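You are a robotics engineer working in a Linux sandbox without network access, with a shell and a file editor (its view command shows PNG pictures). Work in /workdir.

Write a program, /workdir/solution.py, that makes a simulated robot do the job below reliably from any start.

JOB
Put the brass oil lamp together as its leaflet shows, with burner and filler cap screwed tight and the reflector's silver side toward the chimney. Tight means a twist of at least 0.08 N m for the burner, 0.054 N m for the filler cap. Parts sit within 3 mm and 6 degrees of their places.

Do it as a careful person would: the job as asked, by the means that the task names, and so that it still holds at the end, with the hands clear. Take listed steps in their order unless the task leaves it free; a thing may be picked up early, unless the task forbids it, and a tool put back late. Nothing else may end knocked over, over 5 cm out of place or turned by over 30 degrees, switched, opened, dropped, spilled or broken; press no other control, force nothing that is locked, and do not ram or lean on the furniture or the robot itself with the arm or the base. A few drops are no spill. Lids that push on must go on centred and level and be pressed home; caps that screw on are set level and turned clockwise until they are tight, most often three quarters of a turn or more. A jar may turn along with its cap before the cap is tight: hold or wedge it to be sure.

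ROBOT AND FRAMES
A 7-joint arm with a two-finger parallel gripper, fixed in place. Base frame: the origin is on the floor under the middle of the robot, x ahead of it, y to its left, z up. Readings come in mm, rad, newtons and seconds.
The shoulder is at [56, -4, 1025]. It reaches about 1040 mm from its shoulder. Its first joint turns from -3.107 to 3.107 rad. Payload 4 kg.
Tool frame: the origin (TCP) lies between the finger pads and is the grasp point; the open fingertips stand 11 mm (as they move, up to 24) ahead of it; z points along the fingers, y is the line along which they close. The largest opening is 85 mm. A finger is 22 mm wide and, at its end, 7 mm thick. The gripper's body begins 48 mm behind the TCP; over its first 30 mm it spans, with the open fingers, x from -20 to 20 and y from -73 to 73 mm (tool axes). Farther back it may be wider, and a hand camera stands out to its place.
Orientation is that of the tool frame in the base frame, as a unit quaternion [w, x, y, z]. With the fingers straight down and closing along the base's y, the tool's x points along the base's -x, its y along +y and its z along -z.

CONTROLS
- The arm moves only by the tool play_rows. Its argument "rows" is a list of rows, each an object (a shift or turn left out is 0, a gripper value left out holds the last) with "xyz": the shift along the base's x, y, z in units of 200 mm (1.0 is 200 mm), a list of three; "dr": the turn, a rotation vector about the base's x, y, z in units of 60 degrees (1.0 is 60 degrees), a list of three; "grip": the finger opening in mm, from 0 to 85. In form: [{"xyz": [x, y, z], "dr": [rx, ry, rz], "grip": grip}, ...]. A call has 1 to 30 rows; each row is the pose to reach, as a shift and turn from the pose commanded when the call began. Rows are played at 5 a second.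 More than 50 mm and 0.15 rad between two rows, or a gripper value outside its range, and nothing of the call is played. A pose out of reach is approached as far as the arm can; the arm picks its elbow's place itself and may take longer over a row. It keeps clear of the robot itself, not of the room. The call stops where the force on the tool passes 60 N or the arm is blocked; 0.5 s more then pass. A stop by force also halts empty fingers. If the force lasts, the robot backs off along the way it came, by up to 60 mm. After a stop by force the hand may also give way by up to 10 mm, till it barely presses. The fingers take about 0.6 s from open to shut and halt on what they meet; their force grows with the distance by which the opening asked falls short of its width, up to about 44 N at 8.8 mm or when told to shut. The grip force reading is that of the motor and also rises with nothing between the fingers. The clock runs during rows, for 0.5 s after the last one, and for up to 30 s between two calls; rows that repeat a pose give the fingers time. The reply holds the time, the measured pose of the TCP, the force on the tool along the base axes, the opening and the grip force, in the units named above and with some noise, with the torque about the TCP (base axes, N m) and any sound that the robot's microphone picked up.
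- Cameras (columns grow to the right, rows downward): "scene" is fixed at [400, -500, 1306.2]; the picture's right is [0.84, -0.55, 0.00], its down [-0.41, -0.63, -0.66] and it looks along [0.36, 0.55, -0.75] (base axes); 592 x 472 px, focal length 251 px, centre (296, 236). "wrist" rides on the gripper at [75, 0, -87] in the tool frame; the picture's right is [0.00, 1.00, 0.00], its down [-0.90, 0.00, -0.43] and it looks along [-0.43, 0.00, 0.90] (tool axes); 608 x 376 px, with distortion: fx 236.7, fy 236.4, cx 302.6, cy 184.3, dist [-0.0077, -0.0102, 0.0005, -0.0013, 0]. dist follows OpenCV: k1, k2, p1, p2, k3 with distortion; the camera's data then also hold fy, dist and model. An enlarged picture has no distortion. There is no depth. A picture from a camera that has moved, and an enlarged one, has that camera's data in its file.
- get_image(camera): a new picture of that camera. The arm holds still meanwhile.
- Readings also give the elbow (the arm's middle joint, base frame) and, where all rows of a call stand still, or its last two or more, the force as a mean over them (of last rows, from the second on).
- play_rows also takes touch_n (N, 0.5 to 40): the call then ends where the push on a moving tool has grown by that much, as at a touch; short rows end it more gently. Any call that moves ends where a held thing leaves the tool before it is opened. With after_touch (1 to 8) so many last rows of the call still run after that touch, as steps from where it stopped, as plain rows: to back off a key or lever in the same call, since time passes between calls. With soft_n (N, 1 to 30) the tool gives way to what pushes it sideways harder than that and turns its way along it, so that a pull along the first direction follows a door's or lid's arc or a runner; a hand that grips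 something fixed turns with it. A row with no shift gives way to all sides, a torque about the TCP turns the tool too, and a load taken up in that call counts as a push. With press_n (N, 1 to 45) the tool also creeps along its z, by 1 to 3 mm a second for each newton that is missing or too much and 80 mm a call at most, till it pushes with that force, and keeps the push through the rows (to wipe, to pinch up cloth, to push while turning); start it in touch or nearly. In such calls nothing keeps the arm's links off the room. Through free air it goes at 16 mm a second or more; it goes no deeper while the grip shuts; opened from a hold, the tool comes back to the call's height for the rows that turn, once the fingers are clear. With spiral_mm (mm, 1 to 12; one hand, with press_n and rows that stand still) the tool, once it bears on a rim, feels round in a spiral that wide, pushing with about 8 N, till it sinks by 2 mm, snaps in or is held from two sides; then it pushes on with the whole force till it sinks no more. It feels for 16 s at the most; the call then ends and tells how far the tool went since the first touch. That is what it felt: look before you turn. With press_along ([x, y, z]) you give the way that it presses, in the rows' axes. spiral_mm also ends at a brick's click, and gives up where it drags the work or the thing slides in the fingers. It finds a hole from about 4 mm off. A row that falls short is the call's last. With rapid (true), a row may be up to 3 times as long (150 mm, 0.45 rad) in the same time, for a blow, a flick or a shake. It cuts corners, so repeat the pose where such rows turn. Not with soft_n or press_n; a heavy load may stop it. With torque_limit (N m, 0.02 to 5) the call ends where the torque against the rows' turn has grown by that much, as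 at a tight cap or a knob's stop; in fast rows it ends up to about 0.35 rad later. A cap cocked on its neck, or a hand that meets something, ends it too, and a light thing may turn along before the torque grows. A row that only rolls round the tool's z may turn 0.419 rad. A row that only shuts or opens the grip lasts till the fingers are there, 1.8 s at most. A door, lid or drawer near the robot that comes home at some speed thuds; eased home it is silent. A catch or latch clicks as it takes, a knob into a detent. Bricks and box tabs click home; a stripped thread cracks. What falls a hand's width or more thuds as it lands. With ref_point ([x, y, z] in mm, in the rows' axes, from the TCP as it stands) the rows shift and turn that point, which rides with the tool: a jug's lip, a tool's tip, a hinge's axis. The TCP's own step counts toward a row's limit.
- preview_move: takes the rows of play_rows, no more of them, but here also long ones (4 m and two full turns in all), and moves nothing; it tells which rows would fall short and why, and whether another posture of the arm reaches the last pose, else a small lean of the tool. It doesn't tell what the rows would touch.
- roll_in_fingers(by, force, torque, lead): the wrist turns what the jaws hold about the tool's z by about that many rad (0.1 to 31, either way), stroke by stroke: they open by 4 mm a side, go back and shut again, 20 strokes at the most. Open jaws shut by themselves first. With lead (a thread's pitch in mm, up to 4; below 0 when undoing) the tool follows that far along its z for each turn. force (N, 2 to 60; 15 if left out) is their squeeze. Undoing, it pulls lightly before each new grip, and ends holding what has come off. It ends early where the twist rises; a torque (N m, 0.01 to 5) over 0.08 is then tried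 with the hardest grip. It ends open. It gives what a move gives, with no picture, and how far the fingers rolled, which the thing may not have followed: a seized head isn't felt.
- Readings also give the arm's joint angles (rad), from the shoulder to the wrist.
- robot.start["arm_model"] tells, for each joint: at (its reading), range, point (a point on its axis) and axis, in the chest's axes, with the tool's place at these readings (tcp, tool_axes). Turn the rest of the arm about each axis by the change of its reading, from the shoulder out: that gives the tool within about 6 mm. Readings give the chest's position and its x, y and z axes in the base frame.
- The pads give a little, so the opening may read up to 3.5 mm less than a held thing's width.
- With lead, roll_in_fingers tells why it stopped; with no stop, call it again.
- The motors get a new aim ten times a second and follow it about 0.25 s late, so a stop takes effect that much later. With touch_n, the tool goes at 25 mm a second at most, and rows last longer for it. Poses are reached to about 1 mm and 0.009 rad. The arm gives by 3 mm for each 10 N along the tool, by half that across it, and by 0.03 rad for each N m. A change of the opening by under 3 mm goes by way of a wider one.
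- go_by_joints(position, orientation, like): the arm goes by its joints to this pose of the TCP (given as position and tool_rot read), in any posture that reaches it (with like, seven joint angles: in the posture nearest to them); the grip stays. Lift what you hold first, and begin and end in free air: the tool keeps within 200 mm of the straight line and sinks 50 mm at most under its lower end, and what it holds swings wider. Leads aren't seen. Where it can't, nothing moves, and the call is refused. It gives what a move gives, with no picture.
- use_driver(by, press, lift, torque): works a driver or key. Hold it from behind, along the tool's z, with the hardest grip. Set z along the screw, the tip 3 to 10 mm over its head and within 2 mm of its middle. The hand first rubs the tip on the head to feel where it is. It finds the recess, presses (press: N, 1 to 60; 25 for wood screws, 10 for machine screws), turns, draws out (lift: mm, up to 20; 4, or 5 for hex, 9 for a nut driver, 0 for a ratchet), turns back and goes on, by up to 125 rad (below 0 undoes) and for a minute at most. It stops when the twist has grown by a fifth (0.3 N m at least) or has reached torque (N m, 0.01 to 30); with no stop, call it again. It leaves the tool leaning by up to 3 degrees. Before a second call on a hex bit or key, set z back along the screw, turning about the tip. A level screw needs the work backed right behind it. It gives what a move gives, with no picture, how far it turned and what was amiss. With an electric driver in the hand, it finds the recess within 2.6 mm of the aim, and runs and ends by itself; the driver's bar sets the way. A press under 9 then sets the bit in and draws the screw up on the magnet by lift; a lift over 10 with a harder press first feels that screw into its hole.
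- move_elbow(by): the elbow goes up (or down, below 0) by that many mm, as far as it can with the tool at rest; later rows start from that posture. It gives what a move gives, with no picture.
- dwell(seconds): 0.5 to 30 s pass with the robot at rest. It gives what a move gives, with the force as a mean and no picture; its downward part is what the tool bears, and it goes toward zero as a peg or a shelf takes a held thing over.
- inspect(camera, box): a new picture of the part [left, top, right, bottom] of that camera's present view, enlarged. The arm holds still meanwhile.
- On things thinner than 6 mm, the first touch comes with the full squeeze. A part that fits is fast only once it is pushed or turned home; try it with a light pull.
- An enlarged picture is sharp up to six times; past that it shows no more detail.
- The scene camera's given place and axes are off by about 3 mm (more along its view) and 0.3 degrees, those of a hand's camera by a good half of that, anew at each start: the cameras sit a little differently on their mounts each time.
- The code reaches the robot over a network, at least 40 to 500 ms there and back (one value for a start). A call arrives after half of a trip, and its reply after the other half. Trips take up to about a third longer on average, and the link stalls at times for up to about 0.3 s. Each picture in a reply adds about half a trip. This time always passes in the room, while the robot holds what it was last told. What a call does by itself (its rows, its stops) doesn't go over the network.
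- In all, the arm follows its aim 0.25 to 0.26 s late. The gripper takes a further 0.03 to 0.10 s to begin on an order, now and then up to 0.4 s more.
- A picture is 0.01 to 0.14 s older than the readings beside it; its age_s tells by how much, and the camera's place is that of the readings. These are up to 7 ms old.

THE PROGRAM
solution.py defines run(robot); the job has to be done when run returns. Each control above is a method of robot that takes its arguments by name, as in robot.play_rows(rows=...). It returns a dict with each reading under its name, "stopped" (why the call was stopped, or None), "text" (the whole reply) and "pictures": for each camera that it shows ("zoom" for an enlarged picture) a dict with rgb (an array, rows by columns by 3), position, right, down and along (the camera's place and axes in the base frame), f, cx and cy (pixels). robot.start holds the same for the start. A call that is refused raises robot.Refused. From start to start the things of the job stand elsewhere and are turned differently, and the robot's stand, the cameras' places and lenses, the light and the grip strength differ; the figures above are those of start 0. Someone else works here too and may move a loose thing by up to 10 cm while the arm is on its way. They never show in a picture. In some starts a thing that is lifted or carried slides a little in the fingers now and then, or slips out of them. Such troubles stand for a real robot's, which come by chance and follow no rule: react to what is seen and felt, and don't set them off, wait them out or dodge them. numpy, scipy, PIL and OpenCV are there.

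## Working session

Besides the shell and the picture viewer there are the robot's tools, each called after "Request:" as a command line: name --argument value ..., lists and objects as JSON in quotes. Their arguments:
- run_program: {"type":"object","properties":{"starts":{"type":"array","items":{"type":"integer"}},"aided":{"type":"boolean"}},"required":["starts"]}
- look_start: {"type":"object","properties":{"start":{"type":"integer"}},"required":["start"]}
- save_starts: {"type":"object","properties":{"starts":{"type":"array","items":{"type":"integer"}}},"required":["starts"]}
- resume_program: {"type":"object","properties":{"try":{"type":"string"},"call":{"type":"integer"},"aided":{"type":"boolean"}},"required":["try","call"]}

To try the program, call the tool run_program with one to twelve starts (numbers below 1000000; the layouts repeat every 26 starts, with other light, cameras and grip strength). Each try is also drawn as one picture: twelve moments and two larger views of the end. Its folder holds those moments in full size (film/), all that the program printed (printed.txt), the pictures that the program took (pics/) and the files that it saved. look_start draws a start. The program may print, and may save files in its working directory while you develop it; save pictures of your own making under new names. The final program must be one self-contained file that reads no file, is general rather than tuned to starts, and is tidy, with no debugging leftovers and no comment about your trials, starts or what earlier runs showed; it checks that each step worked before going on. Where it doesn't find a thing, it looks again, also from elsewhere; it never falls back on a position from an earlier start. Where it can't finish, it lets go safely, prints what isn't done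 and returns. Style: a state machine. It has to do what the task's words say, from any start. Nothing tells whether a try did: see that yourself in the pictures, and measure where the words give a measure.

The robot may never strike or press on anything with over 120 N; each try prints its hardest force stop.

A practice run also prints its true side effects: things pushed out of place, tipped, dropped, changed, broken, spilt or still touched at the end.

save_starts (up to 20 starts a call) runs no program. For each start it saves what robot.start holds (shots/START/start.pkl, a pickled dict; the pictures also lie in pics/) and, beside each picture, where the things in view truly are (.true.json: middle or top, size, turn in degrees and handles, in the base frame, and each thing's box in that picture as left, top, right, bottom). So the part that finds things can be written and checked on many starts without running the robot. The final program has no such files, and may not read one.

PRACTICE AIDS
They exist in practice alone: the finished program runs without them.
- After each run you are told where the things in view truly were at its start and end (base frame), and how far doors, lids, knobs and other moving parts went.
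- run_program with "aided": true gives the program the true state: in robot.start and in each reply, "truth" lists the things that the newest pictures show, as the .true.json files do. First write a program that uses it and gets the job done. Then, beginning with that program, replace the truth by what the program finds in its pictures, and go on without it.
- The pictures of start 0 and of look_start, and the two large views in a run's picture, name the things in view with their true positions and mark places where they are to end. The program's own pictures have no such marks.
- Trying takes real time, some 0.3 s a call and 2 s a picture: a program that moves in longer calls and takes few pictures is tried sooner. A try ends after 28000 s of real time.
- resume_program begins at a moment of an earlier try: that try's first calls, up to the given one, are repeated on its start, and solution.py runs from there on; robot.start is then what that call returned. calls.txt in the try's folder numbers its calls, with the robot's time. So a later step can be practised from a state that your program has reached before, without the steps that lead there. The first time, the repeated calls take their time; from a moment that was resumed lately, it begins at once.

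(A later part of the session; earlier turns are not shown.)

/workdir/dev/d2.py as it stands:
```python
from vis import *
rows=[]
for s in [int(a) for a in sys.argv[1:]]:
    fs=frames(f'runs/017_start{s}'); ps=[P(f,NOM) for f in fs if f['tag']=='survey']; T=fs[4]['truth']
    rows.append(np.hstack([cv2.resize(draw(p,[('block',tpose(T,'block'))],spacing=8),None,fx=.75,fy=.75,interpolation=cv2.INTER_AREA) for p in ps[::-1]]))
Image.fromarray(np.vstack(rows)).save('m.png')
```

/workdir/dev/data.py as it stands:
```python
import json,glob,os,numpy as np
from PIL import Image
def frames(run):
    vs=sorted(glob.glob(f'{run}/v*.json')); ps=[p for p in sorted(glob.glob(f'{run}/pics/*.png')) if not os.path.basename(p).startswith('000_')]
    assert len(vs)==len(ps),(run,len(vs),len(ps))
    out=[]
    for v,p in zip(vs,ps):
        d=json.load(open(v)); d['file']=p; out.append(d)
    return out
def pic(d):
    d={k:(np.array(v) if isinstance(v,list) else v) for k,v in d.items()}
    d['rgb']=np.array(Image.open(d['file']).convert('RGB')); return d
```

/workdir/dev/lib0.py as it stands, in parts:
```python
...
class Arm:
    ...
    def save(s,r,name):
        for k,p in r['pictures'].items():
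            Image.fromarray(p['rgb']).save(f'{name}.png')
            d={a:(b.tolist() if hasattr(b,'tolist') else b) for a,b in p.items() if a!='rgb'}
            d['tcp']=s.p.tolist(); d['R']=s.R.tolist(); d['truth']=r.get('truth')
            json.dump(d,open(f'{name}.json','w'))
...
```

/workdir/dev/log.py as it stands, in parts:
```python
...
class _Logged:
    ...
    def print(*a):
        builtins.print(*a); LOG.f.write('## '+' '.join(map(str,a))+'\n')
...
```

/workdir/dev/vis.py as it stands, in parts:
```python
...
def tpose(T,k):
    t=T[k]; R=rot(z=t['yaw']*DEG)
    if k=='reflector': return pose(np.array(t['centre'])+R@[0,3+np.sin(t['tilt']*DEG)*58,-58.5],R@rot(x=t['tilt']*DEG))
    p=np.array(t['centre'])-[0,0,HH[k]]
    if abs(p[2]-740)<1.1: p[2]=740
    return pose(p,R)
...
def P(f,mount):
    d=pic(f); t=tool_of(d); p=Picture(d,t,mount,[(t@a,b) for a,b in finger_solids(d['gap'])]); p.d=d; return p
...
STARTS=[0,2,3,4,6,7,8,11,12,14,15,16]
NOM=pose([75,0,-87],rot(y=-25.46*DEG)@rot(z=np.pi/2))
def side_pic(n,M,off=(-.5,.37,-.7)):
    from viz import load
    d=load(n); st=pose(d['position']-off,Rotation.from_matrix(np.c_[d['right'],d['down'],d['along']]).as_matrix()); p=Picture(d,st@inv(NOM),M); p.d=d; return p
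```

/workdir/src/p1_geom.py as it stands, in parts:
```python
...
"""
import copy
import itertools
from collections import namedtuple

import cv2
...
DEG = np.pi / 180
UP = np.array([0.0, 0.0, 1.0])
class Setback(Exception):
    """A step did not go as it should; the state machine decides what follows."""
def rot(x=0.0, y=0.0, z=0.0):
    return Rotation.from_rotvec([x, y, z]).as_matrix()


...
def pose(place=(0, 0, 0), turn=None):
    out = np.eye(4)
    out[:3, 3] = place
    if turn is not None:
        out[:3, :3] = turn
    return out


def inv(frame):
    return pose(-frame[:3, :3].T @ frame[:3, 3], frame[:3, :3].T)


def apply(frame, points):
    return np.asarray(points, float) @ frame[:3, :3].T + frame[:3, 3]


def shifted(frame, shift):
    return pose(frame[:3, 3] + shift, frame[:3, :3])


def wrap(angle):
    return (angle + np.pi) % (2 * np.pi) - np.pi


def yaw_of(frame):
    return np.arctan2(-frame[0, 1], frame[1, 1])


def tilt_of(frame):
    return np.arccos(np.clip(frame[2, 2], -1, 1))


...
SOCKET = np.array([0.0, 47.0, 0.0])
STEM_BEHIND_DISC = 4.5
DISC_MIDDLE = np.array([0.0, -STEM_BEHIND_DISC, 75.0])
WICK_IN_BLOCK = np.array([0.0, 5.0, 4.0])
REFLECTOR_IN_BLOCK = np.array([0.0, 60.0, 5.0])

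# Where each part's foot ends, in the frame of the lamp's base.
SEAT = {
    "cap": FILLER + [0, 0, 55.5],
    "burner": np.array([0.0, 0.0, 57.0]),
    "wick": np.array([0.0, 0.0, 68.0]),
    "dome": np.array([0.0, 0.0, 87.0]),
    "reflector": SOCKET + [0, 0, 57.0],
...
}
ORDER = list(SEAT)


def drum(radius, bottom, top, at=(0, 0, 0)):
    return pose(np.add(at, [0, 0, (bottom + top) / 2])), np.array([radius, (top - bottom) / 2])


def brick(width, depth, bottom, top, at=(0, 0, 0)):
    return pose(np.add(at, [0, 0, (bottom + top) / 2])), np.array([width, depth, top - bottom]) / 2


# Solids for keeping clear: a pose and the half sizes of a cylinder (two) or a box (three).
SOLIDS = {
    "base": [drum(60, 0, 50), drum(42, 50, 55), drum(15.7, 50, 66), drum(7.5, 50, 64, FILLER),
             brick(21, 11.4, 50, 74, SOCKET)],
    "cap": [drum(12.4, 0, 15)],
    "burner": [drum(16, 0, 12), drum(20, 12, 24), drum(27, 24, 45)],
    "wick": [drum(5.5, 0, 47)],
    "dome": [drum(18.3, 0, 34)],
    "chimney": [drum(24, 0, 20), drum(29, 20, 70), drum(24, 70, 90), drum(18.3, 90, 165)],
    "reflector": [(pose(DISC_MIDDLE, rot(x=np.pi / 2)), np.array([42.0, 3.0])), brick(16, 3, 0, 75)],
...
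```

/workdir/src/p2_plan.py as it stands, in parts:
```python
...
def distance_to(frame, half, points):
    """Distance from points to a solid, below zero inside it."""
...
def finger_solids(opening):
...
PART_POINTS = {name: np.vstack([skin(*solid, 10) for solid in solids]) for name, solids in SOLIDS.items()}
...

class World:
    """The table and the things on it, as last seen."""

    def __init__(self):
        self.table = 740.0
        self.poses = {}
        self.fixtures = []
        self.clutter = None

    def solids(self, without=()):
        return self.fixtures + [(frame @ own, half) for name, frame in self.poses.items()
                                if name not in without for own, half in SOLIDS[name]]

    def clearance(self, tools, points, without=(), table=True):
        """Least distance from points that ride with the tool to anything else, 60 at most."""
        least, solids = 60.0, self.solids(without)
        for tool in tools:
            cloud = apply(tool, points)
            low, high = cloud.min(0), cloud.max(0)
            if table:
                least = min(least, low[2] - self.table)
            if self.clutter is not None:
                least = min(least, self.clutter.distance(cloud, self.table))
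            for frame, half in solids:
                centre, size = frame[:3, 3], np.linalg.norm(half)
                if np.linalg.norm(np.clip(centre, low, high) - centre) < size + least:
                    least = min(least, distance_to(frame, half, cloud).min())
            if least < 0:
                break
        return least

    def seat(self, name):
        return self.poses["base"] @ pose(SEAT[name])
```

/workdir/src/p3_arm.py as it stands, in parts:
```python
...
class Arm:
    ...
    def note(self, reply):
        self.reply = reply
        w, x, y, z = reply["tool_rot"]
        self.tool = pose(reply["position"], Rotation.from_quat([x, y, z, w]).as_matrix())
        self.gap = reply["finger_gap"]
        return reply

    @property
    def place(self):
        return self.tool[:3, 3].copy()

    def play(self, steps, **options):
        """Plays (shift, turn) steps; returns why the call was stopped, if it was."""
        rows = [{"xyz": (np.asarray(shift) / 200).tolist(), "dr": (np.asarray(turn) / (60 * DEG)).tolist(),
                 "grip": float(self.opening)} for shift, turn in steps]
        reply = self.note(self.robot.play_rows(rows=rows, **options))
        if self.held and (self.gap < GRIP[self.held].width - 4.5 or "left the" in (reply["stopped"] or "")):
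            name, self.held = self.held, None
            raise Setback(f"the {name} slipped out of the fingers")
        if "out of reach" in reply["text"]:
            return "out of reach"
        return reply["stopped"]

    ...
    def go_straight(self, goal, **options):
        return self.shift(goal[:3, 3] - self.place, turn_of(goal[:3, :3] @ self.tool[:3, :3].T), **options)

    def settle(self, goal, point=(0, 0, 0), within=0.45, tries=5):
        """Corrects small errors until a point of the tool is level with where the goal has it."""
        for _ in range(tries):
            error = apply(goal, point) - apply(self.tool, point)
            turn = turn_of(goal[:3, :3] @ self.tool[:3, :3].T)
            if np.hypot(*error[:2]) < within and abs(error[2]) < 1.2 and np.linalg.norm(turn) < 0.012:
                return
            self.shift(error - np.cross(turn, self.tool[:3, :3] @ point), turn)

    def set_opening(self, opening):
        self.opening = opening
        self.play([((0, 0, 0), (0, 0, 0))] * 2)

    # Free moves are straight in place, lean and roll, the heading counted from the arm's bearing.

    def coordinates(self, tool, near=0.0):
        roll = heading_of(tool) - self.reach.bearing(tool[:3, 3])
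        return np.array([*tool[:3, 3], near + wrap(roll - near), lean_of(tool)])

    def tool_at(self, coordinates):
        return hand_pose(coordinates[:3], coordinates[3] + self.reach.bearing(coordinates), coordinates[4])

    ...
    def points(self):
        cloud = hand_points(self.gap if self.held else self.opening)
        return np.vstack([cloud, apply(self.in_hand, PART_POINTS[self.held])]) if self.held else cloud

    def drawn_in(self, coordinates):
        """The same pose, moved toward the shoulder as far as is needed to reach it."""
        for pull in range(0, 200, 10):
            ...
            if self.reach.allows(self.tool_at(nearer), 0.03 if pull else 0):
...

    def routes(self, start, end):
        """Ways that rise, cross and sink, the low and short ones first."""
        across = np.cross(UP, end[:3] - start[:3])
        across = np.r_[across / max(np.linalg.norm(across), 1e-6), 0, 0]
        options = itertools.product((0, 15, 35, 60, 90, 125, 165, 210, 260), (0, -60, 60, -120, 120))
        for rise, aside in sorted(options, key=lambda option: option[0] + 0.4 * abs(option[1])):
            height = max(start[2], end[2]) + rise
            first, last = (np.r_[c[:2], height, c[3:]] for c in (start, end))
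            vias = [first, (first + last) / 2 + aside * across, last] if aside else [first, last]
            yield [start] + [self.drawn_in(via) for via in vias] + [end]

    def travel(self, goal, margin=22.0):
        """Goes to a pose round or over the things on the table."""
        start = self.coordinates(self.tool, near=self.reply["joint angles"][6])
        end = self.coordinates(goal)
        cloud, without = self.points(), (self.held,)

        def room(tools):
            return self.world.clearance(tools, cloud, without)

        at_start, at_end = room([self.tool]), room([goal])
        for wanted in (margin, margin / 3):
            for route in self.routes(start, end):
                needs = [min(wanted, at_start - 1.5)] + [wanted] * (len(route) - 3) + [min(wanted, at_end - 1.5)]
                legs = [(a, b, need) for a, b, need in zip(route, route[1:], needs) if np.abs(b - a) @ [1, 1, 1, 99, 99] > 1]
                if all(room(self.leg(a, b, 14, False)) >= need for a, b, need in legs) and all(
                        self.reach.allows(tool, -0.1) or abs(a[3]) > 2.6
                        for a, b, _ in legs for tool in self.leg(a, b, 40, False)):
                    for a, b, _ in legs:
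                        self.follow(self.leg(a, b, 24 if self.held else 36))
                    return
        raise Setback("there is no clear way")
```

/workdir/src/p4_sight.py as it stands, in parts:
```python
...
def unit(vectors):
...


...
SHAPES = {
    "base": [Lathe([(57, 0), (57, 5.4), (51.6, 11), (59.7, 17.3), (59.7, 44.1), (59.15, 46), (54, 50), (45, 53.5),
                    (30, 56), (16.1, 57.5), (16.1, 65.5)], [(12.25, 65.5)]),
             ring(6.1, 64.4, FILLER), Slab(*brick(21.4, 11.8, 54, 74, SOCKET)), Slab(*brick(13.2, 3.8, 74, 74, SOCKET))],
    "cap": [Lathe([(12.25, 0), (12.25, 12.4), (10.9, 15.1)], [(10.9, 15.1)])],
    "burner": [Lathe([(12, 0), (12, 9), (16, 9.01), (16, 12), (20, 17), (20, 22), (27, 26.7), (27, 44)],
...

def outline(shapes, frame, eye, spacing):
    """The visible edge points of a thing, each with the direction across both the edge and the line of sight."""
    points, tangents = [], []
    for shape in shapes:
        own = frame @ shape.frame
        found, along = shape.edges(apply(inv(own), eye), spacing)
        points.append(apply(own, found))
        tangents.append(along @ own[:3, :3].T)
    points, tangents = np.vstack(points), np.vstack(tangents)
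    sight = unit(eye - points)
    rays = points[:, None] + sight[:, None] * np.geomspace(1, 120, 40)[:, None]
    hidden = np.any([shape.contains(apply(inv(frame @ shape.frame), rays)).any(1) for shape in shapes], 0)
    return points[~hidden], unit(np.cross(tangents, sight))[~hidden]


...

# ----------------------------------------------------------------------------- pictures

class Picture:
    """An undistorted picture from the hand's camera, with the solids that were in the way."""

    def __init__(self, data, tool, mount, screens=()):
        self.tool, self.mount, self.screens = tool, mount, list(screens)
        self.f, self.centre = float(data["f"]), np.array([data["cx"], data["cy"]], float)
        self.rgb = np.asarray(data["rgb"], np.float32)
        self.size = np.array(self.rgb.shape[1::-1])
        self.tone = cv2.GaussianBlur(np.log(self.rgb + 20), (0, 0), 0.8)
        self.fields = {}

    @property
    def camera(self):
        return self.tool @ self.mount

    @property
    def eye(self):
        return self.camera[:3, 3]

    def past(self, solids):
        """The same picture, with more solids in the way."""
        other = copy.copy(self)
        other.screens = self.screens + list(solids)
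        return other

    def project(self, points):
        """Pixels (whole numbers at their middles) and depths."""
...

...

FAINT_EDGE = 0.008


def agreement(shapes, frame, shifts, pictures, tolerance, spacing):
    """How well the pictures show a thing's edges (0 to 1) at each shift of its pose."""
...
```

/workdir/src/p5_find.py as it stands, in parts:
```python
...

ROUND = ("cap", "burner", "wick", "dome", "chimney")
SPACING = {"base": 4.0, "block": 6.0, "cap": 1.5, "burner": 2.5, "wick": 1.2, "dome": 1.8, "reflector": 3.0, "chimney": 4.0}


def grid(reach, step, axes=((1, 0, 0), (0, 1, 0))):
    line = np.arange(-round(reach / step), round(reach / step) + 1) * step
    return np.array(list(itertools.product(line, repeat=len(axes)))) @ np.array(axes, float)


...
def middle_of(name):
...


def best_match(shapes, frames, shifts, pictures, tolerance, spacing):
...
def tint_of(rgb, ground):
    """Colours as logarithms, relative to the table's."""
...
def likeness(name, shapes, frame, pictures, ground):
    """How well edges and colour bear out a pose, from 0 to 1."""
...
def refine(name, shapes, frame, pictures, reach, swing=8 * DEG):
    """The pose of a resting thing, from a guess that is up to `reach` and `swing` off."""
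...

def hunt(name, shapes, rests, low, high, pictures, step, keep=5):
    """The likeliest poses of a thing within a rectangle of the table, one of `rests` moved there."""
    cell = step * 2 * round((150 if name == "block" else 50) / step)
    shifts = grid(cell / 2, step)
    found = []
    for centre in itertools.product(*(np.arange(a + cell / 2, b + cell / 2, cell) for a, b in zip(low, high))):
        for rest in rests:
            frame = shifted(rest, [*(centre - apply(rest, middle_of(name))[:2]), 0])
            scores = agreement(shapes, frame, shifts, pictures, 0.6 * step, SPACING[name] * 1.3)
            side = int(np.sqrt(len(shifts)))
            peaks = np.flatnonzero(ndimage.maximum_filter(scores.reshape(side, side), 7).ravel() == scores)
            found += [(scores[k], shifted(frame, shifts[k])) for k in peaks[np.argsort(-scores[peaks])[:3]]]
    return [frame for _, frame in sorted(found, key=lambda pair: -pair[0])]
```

```bash
cd /workdir && ls runs/016_start1 | head -20; for r in runs/012_start5 runs/013_start5; do echo == $r; head -c 2500 $r/printed.txt; done; grep -n "0.04" dev/e*.py | cut -c1-260 | head
```

```text
calls.txt
film
film.png
log.txt
pics
printed.txt
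solution.py
v005.json
v007.json
v009.json
v011.json
v012.json
v015.json
v018.json
v022.json
v025.json
v029.json
v030.json
v036.json
v037.json
== runs/012_start5
 187.0 [441.7, -135.6, 899.9] F [0.1, 0.5, 0.1] T [0.02, -0.03, -0.01] gap 72.6 0.1 j7 0.949 {} []
 190.1 [441.0, -136.3, 787.5] F [0.6, 0.1, -0.8] T [-0.01, -0.01, 0.01] gap 72.6 0.0 j7 0.745 {} []
grip 191.8 [441.2, -136.0, 786.7] F [0.3, -0.5, 0.1] T [-0.02, 0.05, -0.01] gap 54.7 34.8 j7 0.745 {'mean force': [-0.06, 0.04, -0.03]} []
lift 194.6 [440.6, -136.7, 867.0] F [0.2, 0.2, -0.8] T [0.02, 0.01, -0.02] gap 54.7 34.5 j7 0.892 {'mean force': [-0.05, 0.06, -0.47]} []
    burner [441, -137, 843] y93 t0 z820
 200.8 [537.1, 56.9, 857.4] F [-0.2, 0.6, -1.0] T [0.05, 0.04, 0.0] gap 54.7 34.6 j7 1.848 {} []
touch 204.1 [536.9, 57.5, 847.5] F [-0.4, -0.1, -2.1] T [0.1, -0.06, -0.01] gap 54.7 34.8 j7 1.838 {'stopped': 'stopped in row 12: the force on the tool changed by as much as was asked; the commanded po'} []
    burner [537, 58, 823] y-177 t0 z801 | base [537, 58, 777] y122 t0 z740
turn 207.8 [536.8, 57.4, 847.1] F [-2.3, -0.6, 7.9] T [0.0, 0.11, -0.01] gap 54.7 34.6 j7 0.777 {} []
    burner [537, 58, 823] y111 t0 z801 | base [537, 58, 777] y122 t0 z740
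turn 211.5 [536.8, 57.4, 846.9] F [-2.6, 0.4, 7.3] T [0.0, 0.08, 0.01] gap 54.7 34.6 j7 -0.234 {} []
    burner [537, 58, 823] y40 t0 z800 | base [537, 58, 777] y122 t0 z740
turn 215.2 [536.9, 57.6, 846.6] F [-2.9, -0.5, 7.1] T [-0.03, 0.14, -0.01] gap 54.7 34.5 j7 -1.237 {} []
    burner [537, 58, 822] y-32 t0 z800 | base [537, 58, 777] y122 t0 z740
turn 218.9 [536.9, 57.8, 846.0] F [-1.0, -0.7, 6.8] T [-0.06, 0.11, 0.05] gap 54.7 34.9 j7 -2.236 {} []
    burner [537, 58, 822] y-104 t0 z800 | base [537, 58, 777] y122 t0 z740
grip 227.9 [537.5, 57.4, 841.8] F [-0.6, 0.7, 0.1] T [0.03, -0.05, 0.01] gap 54.0 34.3 j7 1.784 {'mean force': [-0.3, 0.07, 0.15]} []
turn 231.3 [536.8, 57.0, 841.2] F [-1.7, -0.9, 7.2] T [0.01, 0.07, -0.03] gap 53.7 33.8 j7 0.705 {} []
    burner [537, 58, 822] y-174 t0 z799 | base [537, 58, 777] y122 t0 z740
turn 235.1 [536.9, 57.5, 840.7] F [-3.3, -0.5, 8.1] T [-0.01, 0.08, 0.02] gap 53.2 32.6 j7 -0.323 {} []
    burner [537, 58, 822] y116 t0 z799 | base [537, 58, 777] y122 t0 z740
turn 238.8 [537.0, 57.6, 840.4] F [-2.7, -0.9, 7.5] T [-0.06, 0.14, 0.0] gap 53.2 33.1 j7 -1.312 {} []
    burner [537, 58, 821] y45 t0 z799 | base [537, 58, 777] y122 t0 z740
turn 242.4 [537.1, 57.9, 840.1] F [-2.0, -1.4, 7.6] T [-0.04, 0.12, -0.02] gap 53.2 32.5 j7 -2.3 {} []
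    burner [537, 58, 821] y-27 t0 z798 | base [537, 58, 777] y122 t0 z740
grip 250.8 [537.1, 57.5, 835.8] F [0.5, -0.2, 0.4] T == runs/013_start5
more 283.1 [537.8, 56.8, 831.5] F [-2.1, -1.2, 8.8] T [-0.01, 0.06, 0.15] gap 53.2 32.6 j7 0.977 {} []
    burner [537, 58, 820] y4 t0 z797 | base [537, 58, 777] y122 t0 z740
more 284.8 [537.8, 56.9, 831.3] F [-0.7, -1.2, 8.2] T [0.02, 0.09, 0.46] gap 52.6 32.1 j7 0.935 {} []
    burner [537, 58, 820] y2 t0 z797 | base [537, 58, 777] y122 t0 z740
more 286.5 [537.7, 57.7, 830.8] F [0.1, 1.0, 8.9] T [-0.01, 0.09, 0.65] gap 52.6 32.2 j7 0.885 {} []
    burner [537, 58, 820] y0 t0 z797 | base [537, 58, 777] y119 t0 z740
more 288.2 [538.2, 57.7, 830.6] F [-2.1, -0.7, 7.4] T [-0.07, -0.12, 0.46] gap 52.6 31.7 j7 0.826 {} []
    burner [538, 58, 820] y-3 t0 z797 | base [538, 58, 777] y116 t0 z740
more 289.9 [538.3, 58.0, 830.6] F [-0.8, -0.7, 7.9] T [-0.06, -0.14, 0.5] gap 52.9 32.4 j7 0.77 {} []
    burner [538, 59, 820] y-6 t0 z797 | base [538, 59, 777] y113 t0 z740
more 291.6 [538.2, 57.8, 830.5] F [-0.3, 0.7, 9.6] T [0.04, 0.1, 0.55] gap 52.9 32.6 j7 0.724 {} []
    burner [538, 58, 820] y-9 t0 z797 | base [538, 58, 777] y110 t0 z740
dict_keys(['base', 'dome', 'reflector', 'chimney', 'cap', 'burner', 'block', 'leaflet', 'tin'])
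 303.7 [520.9, 211.4, 799.8] F [-0.4, -0.8, 0.0] T [0.02, 0.0, 0.01] gap 30.0 0.1 j7 -0.876 {} []
grip 305.6 [520.9, 211.5, 799.9] F [0.5, -0.6, 0.0] T [0.04, -0.02, 0.02] gap 10.3 34.7 j7 -0.876 {'mean force': [-0.12, -0.11, 0.01]} []
lift 307.2 [520.3, 211.0, 910.7] F [0.3, -0.6, 0.7] T [-0.02, 0.01, -0.03] gap 10.3 34.5 j7 -0.778 {} []
    wick [521, 211, 878] y-82 t1 z855
 311.4 [538.1, 57.4, 904.1] F [0.1, -0.3, -0.3] T [0.01, 0.01, 0.0] gap 10.3 34.3 j7 -0.504 {} []
touch 314.5 [537.8, 58.0, 887.7] F [0.1, 0.1, -0.3] T [0.0, -0.01, -0.03] gap 10.3 35.2 j7 -0.518 {'stopped': 'stopped in row 10: the force on the tool changed by as much as was asked; the commanded po'} []
    wick [538, 58, 855] y-82 t0 z832 | burner [538, 58, 820] y-10 t0 z797
press 316.6 [537.9, 57.8, 866.0] F [-0.5, 0.0, 2.0] T [-0.04, 0.03, 0.02] gap 10.3 34.9 j7 -0.538 {'mean force': [-0.41, -0.01, 0.32]} []
    wick [538, 58, 834] y-82 t0 z810 | burner [538, 58, 820] y-10 t0 z797
    wick [538, 58, 832] y-81 t0 z808
 326.5 [534.1, -190.2, 774.8] F [0.1, -0.3, 0.3] T [-0.01, -0.02, 0.02] gap 56.0 0.1 j7 -0.119 {} []
grip 328.4 [534.1, -190.4, 774.8] F [-0.3, -0.3, -0.5] T [0.0, -0.02, -0.02] gap 36.6 35.0 j7 -0.119 {'mean force': [0.07, 0.2, 0.03]} []
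lift 330.0 [533.9, -189.5, 903.9] F [0.5, -0.3, -0.1] T [0.01, -0.02, 0.01] gap 36.6 34.6 j7 -0.005 {} []
    d
```

```bash
cd /workdir && python - <<'EOF'
import re
p=open('src/p1_geom.py').read()
p=p.replace("import copy\nimport itertools\n","import copy\nimport enum\nimport itertools\n")
p=p.replace('''STEM_BEHIND_DISC = 4.5
DISC_MIDDLE = np.array([0.0, -STEM_BEHIND_DISC, 75.0])
WICK_IN_BLOCK = np.array([0.0, 5.0, 4.0])
REFLECTOR_IN_BLOCK = np.array([0.0, 60.0, 5.0])
''','''DISC_MIDDLE = np.array([0.0, -4.5, 75.0])

# Where a part's foot is while it stands in the parts block.
IN_BLOCK = {"burner": (0, -60.3, 13), "wick": (0, 5, 4), "reflector": (0, 60.4, 5)}
''')
p=p.replace('''ORDER = list(SEAT)
''','''ORDER = list(SEAT)
THREADED = ("cap", "burner")
ROUND = ("cap", "burner", "wick", "dome", "chimney")

# How far above its seat a part first meets the lamp, and how far when it is home or on its thread.
RIM = {"cap": 10, "burner": 8.5, "wick": 34, "dome": 28, "reflector": 17, "chimney": 34}
HOME = {"cap": 3.9, "burner": 4.6, "wick": 1.6, "dome": 1.6, "reflector": 1.6, "chimney": 1.6}

# A part's width in the fingers, the openings to take it and to let it go, the fingertips' height above its foot.
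Grip = namedtuple("Grip", "width wide loose tips")
GRIP = {
    "base": Grip(32.2, 44, 42, 59.5),
    "cap": Grip(24.3, 42, 32, 4),
    "burner": Grip(54, 72, 64, 27),
    "wick": Grip(10.5, 28, 22, 35.5),
    "dome": Grip(36.6, 54, 48, 15.5),
    "reflector": Grip(6, 28, 26, 81),
    "chimney": Grip(36.5, 56, 52, 128),
}
''')
open('src/p1_geom.py','w').write(p)

p=open('src/p2_plan.py').read()
i=p.index('class World:')
p=p[:i]+'''class World:
    """The table and the things on it, as last seen."""

    def __init__(self):
        self.table = 740.0
        self.map = None
        self.poses = {}
        self.on_lamp = {}

    def put(self, name, frame):
        self.poses[name] = frame
        if name == "base":
            self.poses.update({part: frame @ own for part, own in self.on_lamp.items()})

    def seat(self, name):
        return self.poses["base"] @ pose(SEAT[name])

    def lamp(self):
        return ("base", *self.on_lamp)

    def solids(self, without=()):
        return [(frame @ own, half) for name, frame in self.poses.items()
                if name not in without for own, half in SOLIDS[name]]

    def clearance(self, tools, points, without=(), table=False, clutter=False):
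        """Least distance from points that ride with the tool to anything else, 60 at most."""
        least, solids = 60.0, self.solids(without)
        for tool in tools:
            cloud = apply(tool, points)
            low, high = cloud.min(0), cloud.max(0)
            if table:
                least = min(least, low[2] - self.table)
            if clutter and self.map:
                least = min(least, self.map.distance(cloud - self.table * UP))
            for frame, half in solids:
                centre, size = frame[:3, 3], np.linalg.norm(half)
                if np.linalg.norm(np.clip(centre, low, high) - centre) < size + least:
                    least = min(least, distance_to(frame, half, cloud).min())
            if least < -5:
                break
        return least
'''
open('src/p2_plan.py','w').write(p)

p=open('src/p3_arm.py').read()
p=p.replace('''        self.gap = reply["finger_gap"]
        return reply
''','''        self.gap = reply["finger_gap"]
        if self.held:
            self.world.put(self.held, self.tool @ self.in_hand)
        return reply
''')
p=p.replace('''    def play(self, steps''','''    @property
    def roll(self):
        return self.coordinates(self.tool, near=self.reply["joint angles"][6])[3]

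    def play(self, steps''')
p=p.replace('''            if np.hypot(*error[:2]) < within and abs(error[2]) < 1.2 and np.linalg.norm(turn) < 0.012:
                return
''','''            if np.hypot(*error[:2]) < within and abs(error[2]) < 1.2 and np.linalg.norm(turn) < 0.012:
                return
            if np.linalg.norm(self.reply["contact_force"]) > 8:
                raise Setback("the hand bears on something")
''')
p=p.replace('''    def settle(self''','''    def feel_to(self, goal):
        """A slow straight move that must not touch anything."""
        stop = self.go_straight(goal, step=4, touch_n=5)
        if stop:
            raise Setback(f"the way was not free ({stop[:60]})")

    def settle(self''')
p=p.replace('''    # Free moves are''','''    def grasp(self, name):
        self.set_opening(0.0)
        if abs(self.gap - GRIP[name].width) > 4:
            raise Setback(f"the fingers shut to {self.gap:.0f} mm on the {name}")

    def let_go(self, opening):
        self.held = None
        self.set_opening(max(opening, self.gap + 6) if self.opening == 0 else opening)

    # Free moves are''')
p=p.replace('''    def routes(self, start, end):''','''    def within_reach(self, tool):
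        return self.tool_at(self.drawn_in(self.coordinates(tool)))

    def routes(self, start, end, lowest):''')
p=p.replace("height = max(start[2], end[2]) + rise","height = max(start[2], end[2], lowest) + rise")
p=p.replace('''        """Goes to a pose round or over the things on the table."""
        start = self.coordinates(self.tool, near=self.reply["joint angles"][6])
        end = self.coordinates(goal)
''','''        """Goes to a pose round or over the things on the table; an empty hand passes over them all."""
        start, end = self.coordinates(self.tool, near=self.roll), self.coordinates(goal)
        far = np.linalg.norm((end - start)[:2]) > 70
        lowest = self.world.table + 215 if far and not self.held else 0
''')
p=p.replace("return self.world.clearance(tools, cloud, without)","return self.world.clearance(tools, cloud, without, table=True, clutter=True)")
p=p.replace("self.routes(start, end):","self.routes(start, end, lowest):")
open('src/p3_arm.py','w').write(p)

p=open('src/p4_sight.py').read()
p=p.replace('''def outline(shapes''','''def shapes_at(name, frame):
    shapes = [copy.copy(shape) for shape in SHAPES[name]]
    for shape in shapes:
        shape.frame = frame @ shape.frame
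    return shapes


def outline(shapes''')
p=p.replace('''

FAINT_EDGE = 0.008
''','')
p=p.replace('''# ----------------------------------------------------------------------------- pictures

''','''# ----------------------------------------------------------------------------- pictures

FAINT_EDGE = 0.008


''')
open('src/p4_sight.py','w').write(p)

p=open('src/p5_find.py').read()
p=p.replace('ROUND = ("cap", "burner", "wick", "dome", "chimney")\n','')
p=p.replace('''"reflector": 3.0, "chimney": 4.0}
''','''"reflector": 3.0, "chimney": 4.0}

# The tilts at which a thing can rest on the table: standing, and on its side.
STANDING = ("base", "block", "cap", "burner", "dome", "chimney")
LYING = {"cap": 90 * DEG, "burner": 60.7 * DEG, "wick": 90 * DEG, "dome": 90 * DEG, "chimney": 95.2 * DEG}
''')
i=p.index('def hunt(')
p=p[:i]+'''def resting(name, tilt, yaw, table):
    """The pose of a thing that rests on the table at some tilt."""
    lowest = min(z * np.cos(tilt) - radius * np.sin(tilt) for radius, z in SHAPES[name][0].profile) if tilt else 0
    return pose([0, 0, table - lowest], rot(z=yaw) @ rot(y=tilt))


def hunt(name, shapes, rests, places, pictures):
    """Likely poses of a thing, the best first: one of `rests`, moved to one of the places on the table."""
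    step, cell = (5.0, 300.0) if name == "block" else (3.0, 102.0)
    shifts = grid(cell / 2, step)
    side = int(np.sqrt(len(shifts)))
    found = []
    for centre in np.unique(np.round(places / cell), axis=0) * cell:
        for rest in rests:
            frame = shifted(rest, [*(centre - apply(rest, middle_of(name))[:2]), 0])
            scores = agreement(shapes, frame, shifts, pictures, 0.6 * step, SPACING[name] * 1.3)
            peaks = np.flatnonzero(ndimage.maximum_filter(scores.reshape(side, side), 7).ravel() == scores)
            found += [(scores[k], shifted(frame, shifts[k])) for k in peaks[np.argsort(-scores[peaks])[:6]]]
    return [frame for _, frame in sorted(found, key=lambda pair: -pair[0])]


class TableMap:
    """The table from above: its colour, its outline, and what covers it besides the lamp's parts."""

    LOW, HIGH, CELL = np.array([300.0, -640.0]), np.array([920.0, 380.0]), 4.0
    CLUTTER_HEIGHT = 26.0

    def __init__(self, pictures, height):
        lines = [np.arange(low, high, self.CELL) for low, high in zip(self.LOW, self.HIGH)]
        self.points = np.stack(np.meshgrid(*lines, [height], indexing="ij"), -1)[:, :, 0]
        layers = [picture.colours(self.points) for picture in pictures]
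        samples = np.vstack([colours for colours, _ in layers])[::17]
        trials = samples[::len(samples) // 60]
        like = max((np.abs(tint_of(samples, trial)).max(1) < 0.1 for trial in trials), key=np.sum)
        self.colour = np.median(samples[like], 0)
        self.bare = np.zeros(self.points.shape[:2], bool)
        for colours, seen in layers:
            tint = tint_of(colours, self.colour)
            self.bare[seen] |= (np.ptp(tint, axis=1) < 0.16) & (np.abs(tint[:, 1] + 0.15) < 0.45)
        patches, _ = ndimage.label(ndimage.binary_opening(self.bare, iterations=3))
        largest = patches == np.bincount(patches[patches > 0], minlength=2).argmax()
        self.top = np.zeros(self.bare.shape, np.uint8)
        cv2.fillConvexPoly(self.top, cv2.convexHull(np.argwhere(largest)[:, ::-1].astype(np.int32)), 1)
        self.room = np.full(self.bare.shape, 100.0)

    def cells(self, points):
        cells = np.round((points[..., :2] - self.LOW) / self.CELL).astype(int)
        return tuple(np.clip(cells, 0, np.array(self.bare.shape) - 1).T)

    def holds(self, points):
        return self.top[self.cells(points)].mean() > 0.7

    def places(self, around=None, reach=135):
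        places = self.points[self.top > 0][:, :2]
        return places if around is None else places[np.linalg.norm(places - around[:2], axis=1) < reach]

    def mark_clutter(self, solids):
        covered = (self.top > 0) & ~self.bare
        for height, (frame, half) in itertools.product((5, 25), solids):
            covered[covered] = distance_to(frame, half, self.points[covered] + height * UP) > 9
        covered = ndimage.binary_opening(covered, iterations=2)
        if covered.any():
            self.room = ndimage.distance_transform_edt(~ndimage.binary_dilation(covered)) * self.CELL

    def distance(self, cloud):
        """Least distance to the clutter from points whose heights count from the table."""
        return np.hypot(self.room[self.cells(cloud)], np.maximum(cloud[:, 2] - self.CLUTTER_HEIGHT, 0)).min()
'''
open('src/p5_find.py','w').write(p)
EOF
cat > src/p6_eyes.py <<'EOF'


class Eyes:
    """Takes pictures with the hand's camera and keeps the world up to date from them."""

    SURE, LIKELY = 0.55, 0.42

    def __init__(self, robot, arm, world):
        self.robot, self.arm, self.world = robot, arm, world
        data = robot.start["pictures"]["wrist"]
        axes = Rotation.from_matrix(np.c_[data["right"], data["down"], data["along"]]).as_matrix()
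        self.mount = inv(arm.tool) @ pose(data["position"], axes)
        self.lens = Picture(data, arm.tool, self.mount)

    def snap(self, points, pad=1.2):
        """An enlarged picture of the part of the view that holds these points."""
        self.lens.tool = self.arm.tool
        whole = self.lens.size / 2
        pixels = np.clip(self.lens.project(points)[0], 0, 2 * whole)
        half = whole * np.clip((np.ptp(pixels, axis=0) / whole).max() * pad / 2, 1 / 6, 1)
        middle = np.clip((pixels.min(0) + pixels.max(0)) / 2, half, 2 * whole - half)
        reply = self.robot.inspect(camera="wrist", box=np.r_[middle - half, middle + half].tolist())
        fingers = [(self.arm.tool @ frame, size) for frame, size in finger_solids(self.arm.gap)]
        return Picture(reply["pictures"]["zoom"], self.arm.tool, self.mount, fingers)

    def snap_at(self, *names, pad=1.2):
        return self.snap(np.vstack([apply(self.world.poses[name], PART_POINTS[name]) for name in names]), pad)

    def snap_around(self, place, depth, width):
        return self.snap(np.array([[place[0] + x, place[1] + y, self.world.table]
                                   for x in (-depth, depth) for y in (-width, width)]), 1.0)

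    def shapes(self, name):
        """A thing's shapes; the base comes with what is screwed tight on it."""
        riders = [part for part in THREADED if name == "base" and part in self.world.on_lamp]
        return SHAPES[name] + [shape for part in riders for shape in shapes_at(part, self.world.on_lamp[part])]

    def views(self, name, pictures):
        """The pictures with every opaque thing but this one marked as being in the way."""
        own = [part for part in THREADED if name == "base" and part in self.world.on_lamp]
        solids = self.world.solids(without=(name, "chimney", *own))
        return [picture.past(solids) for picture in pictures]

    def rate(self, name, frame, pictures):
        return likeness(name, self.shapes(name), frame, self.views(name, pictures), self.world.map.colour)

    def check(self, name, pictures, reach=8.0):
        """Refines a thing's pose if the pictures show it about where it was; tells whether they do."""
        frame = refine(name, self.shapes(name), self.world.poses[name], self.views(name, pictures), reach)
        found = self.rate(name, frame, pictures) > self.LIKELY
        if found:
            self.world.put(name, frame)
        return found

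    # Searching

    def turn_right(self, name, frame, pictures):
        """The turn of the base or the block about its axis, from the features on it."""
        if name == "base":
            shapes, yaws = self.shapes(name), np.arange(0, 360, 4)
        else:
            riders = [part for part in ("wick", "reflector") if part not in self.world.on_lamp]
            shapes, yaws = sum((shapes_at(part, pose(IN_BLOCK[part])) for part in riders), SHAPES[name]), np.array([0, 180])
        frames = [frame @ pose(turn=rot(z=yaw)) for yaw in yaws * DEG]
        return best_match(shapes, frames, grid(1, 1), pictures, 1.5, 2.5)

    def free_guesses(self, name, rests, places, pictures):
        """The few best poses on the table top that no other thing takes up."""
        guesses, without = [], self.world.lamp() if name == "base" else (name,)
        for frame in hunt(name, SHAPES[name][:1], rests, places, pictures):
            middle = apply(frame, middle_of(name))
            if (self.world.map.holds(apply(frame, PART_POINTS[name]))
                    and all(np.linalg.norm(apply(other, middle_of(name)) - middle) > 8 for other in guesses)
                    and self.world.clearance([frame], PART_POINTS[name], without) > -4):
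                if name in ("base", "block"):
                    frame = self.turn_right(name, refine(name, SHAPES[name][:1], frame, pictures, 4), pictures)
                guesses.append(frame)
                if len(guesses) == (3 if name in ("base", "block") else 6):
                    break
        return guesses

    def guesses(self, name, places, pictures):
        """Batches of poses that a thing may have, the usual ones first."""
        if name in IN_BLOCK and "block" in self.world.poses:
            yield [self.world.poses["block"] @ pose(IN_BLOCK[name])]
        if name in STANDING:
            yaws = np.arange(0, 180, 6) * DEG if name == "block" else [0]
            yield self.free_guesses(name, [resting(name, 0, yaw, self.world.table) for yaw in yaws], places, pictures)
        if name in LYING:
            rests = [resting(name, LYING[name], yaw, self.world.table) for yaw in np.arange(0, 360, 12) * DEG]
            yield self.free_guesses(name, rests, places, pictures)

    def find(self, name, pictures, around=None):
        """Looks for a thing anywhere on the table, or around a place; tells whether it was found."""
        if name == "base":
            for part in self.world.on_lamp:
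                self.world.poses.pop(part, None)
        views, best, rating = self.views(name, pictures), None, self.LIKELY
        for batch in self.guesses(name, self.world.map.places(around), views):
            for frame in batch:
                frame = refine(name, self.shapes(name), frame, views, 4)
                score = self.rate(name, frame, pictures)
                if score > rating:
                    best, rating = frame, score
            if rating > self.SURE:
                break
        if best is not None:
            self.world.put(name, best)
        return best is not None

    def take_stock(self, pictures):
        """Maps the table and finds every thing that isn't on the lamp yet."""
        self.world.map = TableMap(pictures, self.world.table)
        self.world.poses = {}
        for name in ("base", "block", "reflector", "burner", "wick", "chimney", "dome", "cap"):
            if name not in self.world.on_lamp:
                self.find(name, pictures)
        self.world.map.mark_clutter(self.world.solids())
EOF
sed -i 's/p\[1-5\]/p[1-6]/' dev/vis.py && cat > dev/d3.py <<'EOF'
from vis import *
import time
ims=[]
for s in [int(a) for a in sys.argv[1:]]:
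    fs=frames(f'runs/017_start{s}'); ps=[P(f,NOM) for f in fs if f['tag']=='survey']; T=fs[4]['truth']; line=f'{s:2d}'
    w=World(); e=Eyes.__new__(Eyes); e.world=w; t=time.time(); e.take_stock(ps); line+=f' {time.time()-t:.0f}s'
    for k in('base','block','reflector','burner','wick','chimney','dome','cap'):
        if k not in w.poses: line+=f' | {k} NONE'; continue
        F=w.poses[k]; G=tpose(T,k); d=np.linalg.norm(apply(F,middle_of(k))[:2]-apply(G,middle_of(k))[:2])
        line+=f' | {k[:3]} {e.rate(k,F,ps):.2f} e{d:.1f}'+(f' y{wrap(yaw_of(F)-yaw_of(G))/DEG:.0f}' if k not in ROUND else '')+(f' t{tilt_of(F)/DEG:.0f}' if tilt_of(F)>.05 else '')
    print(line,flush=True)
    m=w.map; im=np.dstack([(m.room==0)*255,m.bare*160,m.top*160]).astype(np.uint8)[::-1,::-1]; ims.append(im)
cat(ims,f'/tmp/map{sys.argv[1]}.png',6)
EOF
(timeout 560 python dev/d3.py 0 2 3 4 6 7 > /tmp/a.txt 2>&1 & timeout 560 python dev/d3.py 8 11 12 14 15 16 > /tmp/b.txt 2>&1; wait; cat /tmp/a.txt /tmp/b.txt); python -c "
from PIL import Image; import numpy as np
Image.fromarray(np.vstack([np.array(Image.open(f'/tmp/map{k}.png')) for k in (0,8)])).save('m.png')"
```

```text
 0 25s | bas 0.76 e1.5 y-2 | blo 0.82 e0.7 y0 | ref 0.85 e0.0 y1 | bur 0.86 e0.4 | wic 0.80 e0.5 | chi 0.64 e1.4 | dom 0.58 e3.1 | cap 0.70 e2.3
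 2 28s | bas 0.78 e1.5 y2 | blo 0.83 e1.2 y-0 | ref 0.85 e0.5 y0 | bur 0.91 e1.1 | wic 0.71 e0.4 | chi 0.62 e1.9 | dom 0.65 e1.5 | cap 0.83 e1.8
 3 29s | bas 0.80 e2.2 y1 | blo 0.87 e2.1 y0 | ref 0.79 e1.2 y0 | bur 0.89 e2.2 | wic 0.79 e2.6 | chi 0.66 e2.0 | dom 0.67 e2.6 | cap 0.87 e0.9
 4 33s | bas 0.73 e2.6 y-1 | blo 0.83 e0.7 y-0 | ref 0.83 e0.8 y-0 | bur 0.89 e0.8 | wic 0.77 e0.8 | chi 0.65 e2.4 | dom 0.59 e4.0 | cap 0.86 e2.3
 6 26s | bas 0.79 e1.5 y-0 | blo 0.87 e1.8 y-0 | ref 0.80 e1.4 y-0 | bur 0.87 e1.2 | wic 0.76 e1.4 | chi 0.72 e1.6 | dom 0.69 e1.4 | cap 0.90 e1.8
 7 116s | bas 0.79 e0.3 y0 | blo 0.86 e1.4 y0 | ref 0.77 e0.9 y1 | bur 0.68 e0.3 t62 | wic 0.78 e0.9 | chi 0.49 e2.9 | dom 0.69 e1.8 | cap 0.90 e0.3
 8 27s | bas 0.78 e3.6 y1 | blo 0.86 e3.9 y0 | ref 0.88 e3.0 y-0 | bur 0.89 e3.6 | wic 0.79 e3.0 | chi 0.67 e3.9 | dom 0.70 e4.5 | cap 0.88 e4.2
11 28s | bas 0.75 e1.4 y1 | blo 0.82 e0.9 y-0 | ref 0.80 e1.3 y0 | bur 0.89 e1.2 | wic 0.76 e1.3 | chi 0.76 e0.6 | dom 0.60 e1.5 | cap 0.85 e1.2
12 29s | bas 0.79 e2.2 y0 | blo 0.86 e2.5 y0 | ref 0.66 e1.7 y-0 | bur 0.89 e2.2 | wic 0.80 e1.6 | chi 0.65 e3.3 | dom 0.66 e0.5 | cap 0.90 e2.8
14 29s | bas 0.79 e1.2 y0 | blo 0.85 e1.3 y0 | ref 0.76 e0.6 y-0 | bur 0.86 e1.3 | wic 0.74 e1.4 | chi 0.61 e0.5 | dom 0.67 e0.9 | cap 0.85 e1.0
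15 63s | bas 0.81 e1.8 y-0 | blo 0.75 e2.2 y180 | reflector NONE | bur 0.88 e1.6 | wick NONE | chi 0.71 e1.4 | dom 0.66 e2.7 | cap 0.88 e2.4
16 81s | bas 0.77 e1.1 y0 | blo 0.86 e2.1 y-0 | ref 0.63 e3.1 y-0 | burner NONE | wic 0.75 e1.3 | chi 0.58 e1.5 | dom 0.65 e2.5 | cap 0.88 e1.9
```

View /workdir/m.png

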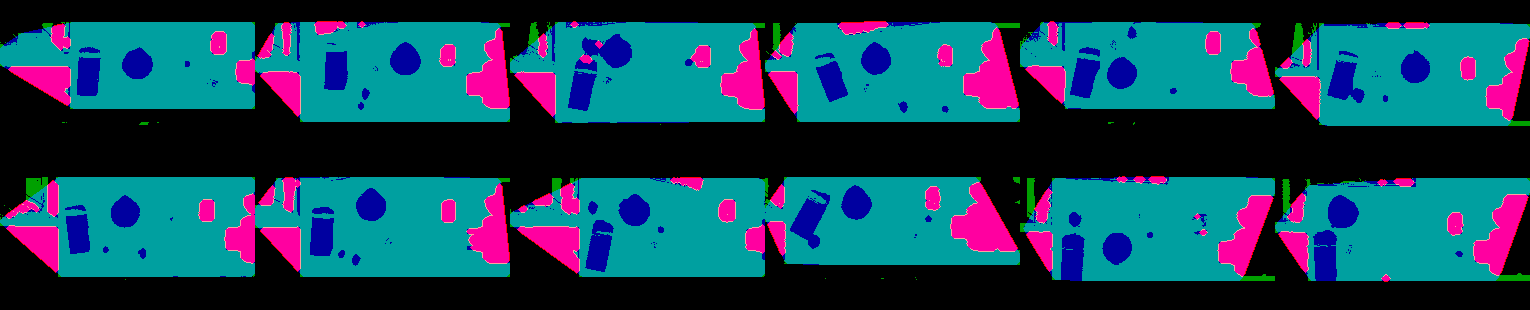

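```bash
cd /workdir && python dev/d2.py 15 16 7 && cat > dev/d4.py <<'EOF'
from vis import *
for s in STARTS:
    fs=frames(f'runs/017_start{s}'); ps=[P(f,NOM) for f in fs if f['tag']=='survey']; T=fs[4]['truth']; m=TableMap(ps,740); F=tpose(T,'reflector'); line=f'{s:2d} {m.colour}'
    for p in ps:
        side=unit(p.eye-apply(F,DISC_MIDDLE))@F[:3,1]; c,_=p.colours(apply(F,DISC_MIDDLE+grid(21,7,((1,0,0),(0,0,1)))))
        if len(c): line+=f' | {side:.2f} {np.median(tint_of(c,m.colour),0)}'
    print(line)
EOF
python dev/d4.py
```

```text
 0 [102. 108. 107.] | -0.17 [ 0.06 -0.04 -0.09] | -0.22 [ 0.01 -0.09 -0.15] | -0.23 [0.12 0.05 0.  ]
 2 [105. 111. 107.] | -0.21 [0.24 0.18 0.14] | -0.26 [ 0.04 -0.04 -0.08] | -0.28 [0.2  0.11 0.08]
 3 [112. 122. 130.] | 0.03 [-0.58 -0.52 -0.72] | -0.05 [-0.48 -0.47 -0.59] | -0.14 [0.14 0.06 0.  ]
 4 [116. 123. 130.] | -0.28 [ 0.07 -0.01 -0.05] | -0.14 [0.21 0.13 0.09]
 6 [102. 115. 121.] | -0.04 [ 0.16  0.06 -0.02] | -0.13 [ 0.12  0.02 -0.03] | -0.23 [0.16 0.07 0.02]
 7 [110. 120. 124.] | 0.01 [-0.63 -0.53 -0.69] | -0.11 [ 0.13  0.04 -0.01] | -0.23 [0.18 0.08 0.04]
 8 [ 98. 108. 113.] | -0.23 [0.18 0.11 0.06] | -0.23 [0.18 0.1  0.06] | -0.16 [0.22 0.15 0.09]
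11 [115. 125. 127.] | -0.11 [ 0.1   0.   -0.05] | -0.16 [ 0.05 -0.03 -0.08] | -0.19 [ 0.07 -0.02 -0.06]
12 [103. 112. 113.] | 0.05 [-0.61 -0.53 -0.74] | -0.03 [-0.14 -0.15 -0.28] | -0.10 [0.19 0.09 0.05]
14 [89. 92. 91.] | -0.06 [-0.07 -0.06 -0.16] | -0.26 [0.18 0.09 0.04]
15 [100. 108. 111.] | 0.09 [-0.75 -0.66 -0.89] | 0.08 [-0.84 -0.68 -0.89]
16 [114. 120. 120.] | 0.03 [-0.73 -0.62 -0.79] | 0.06 [-0.84 -0.68 -0.89]
```

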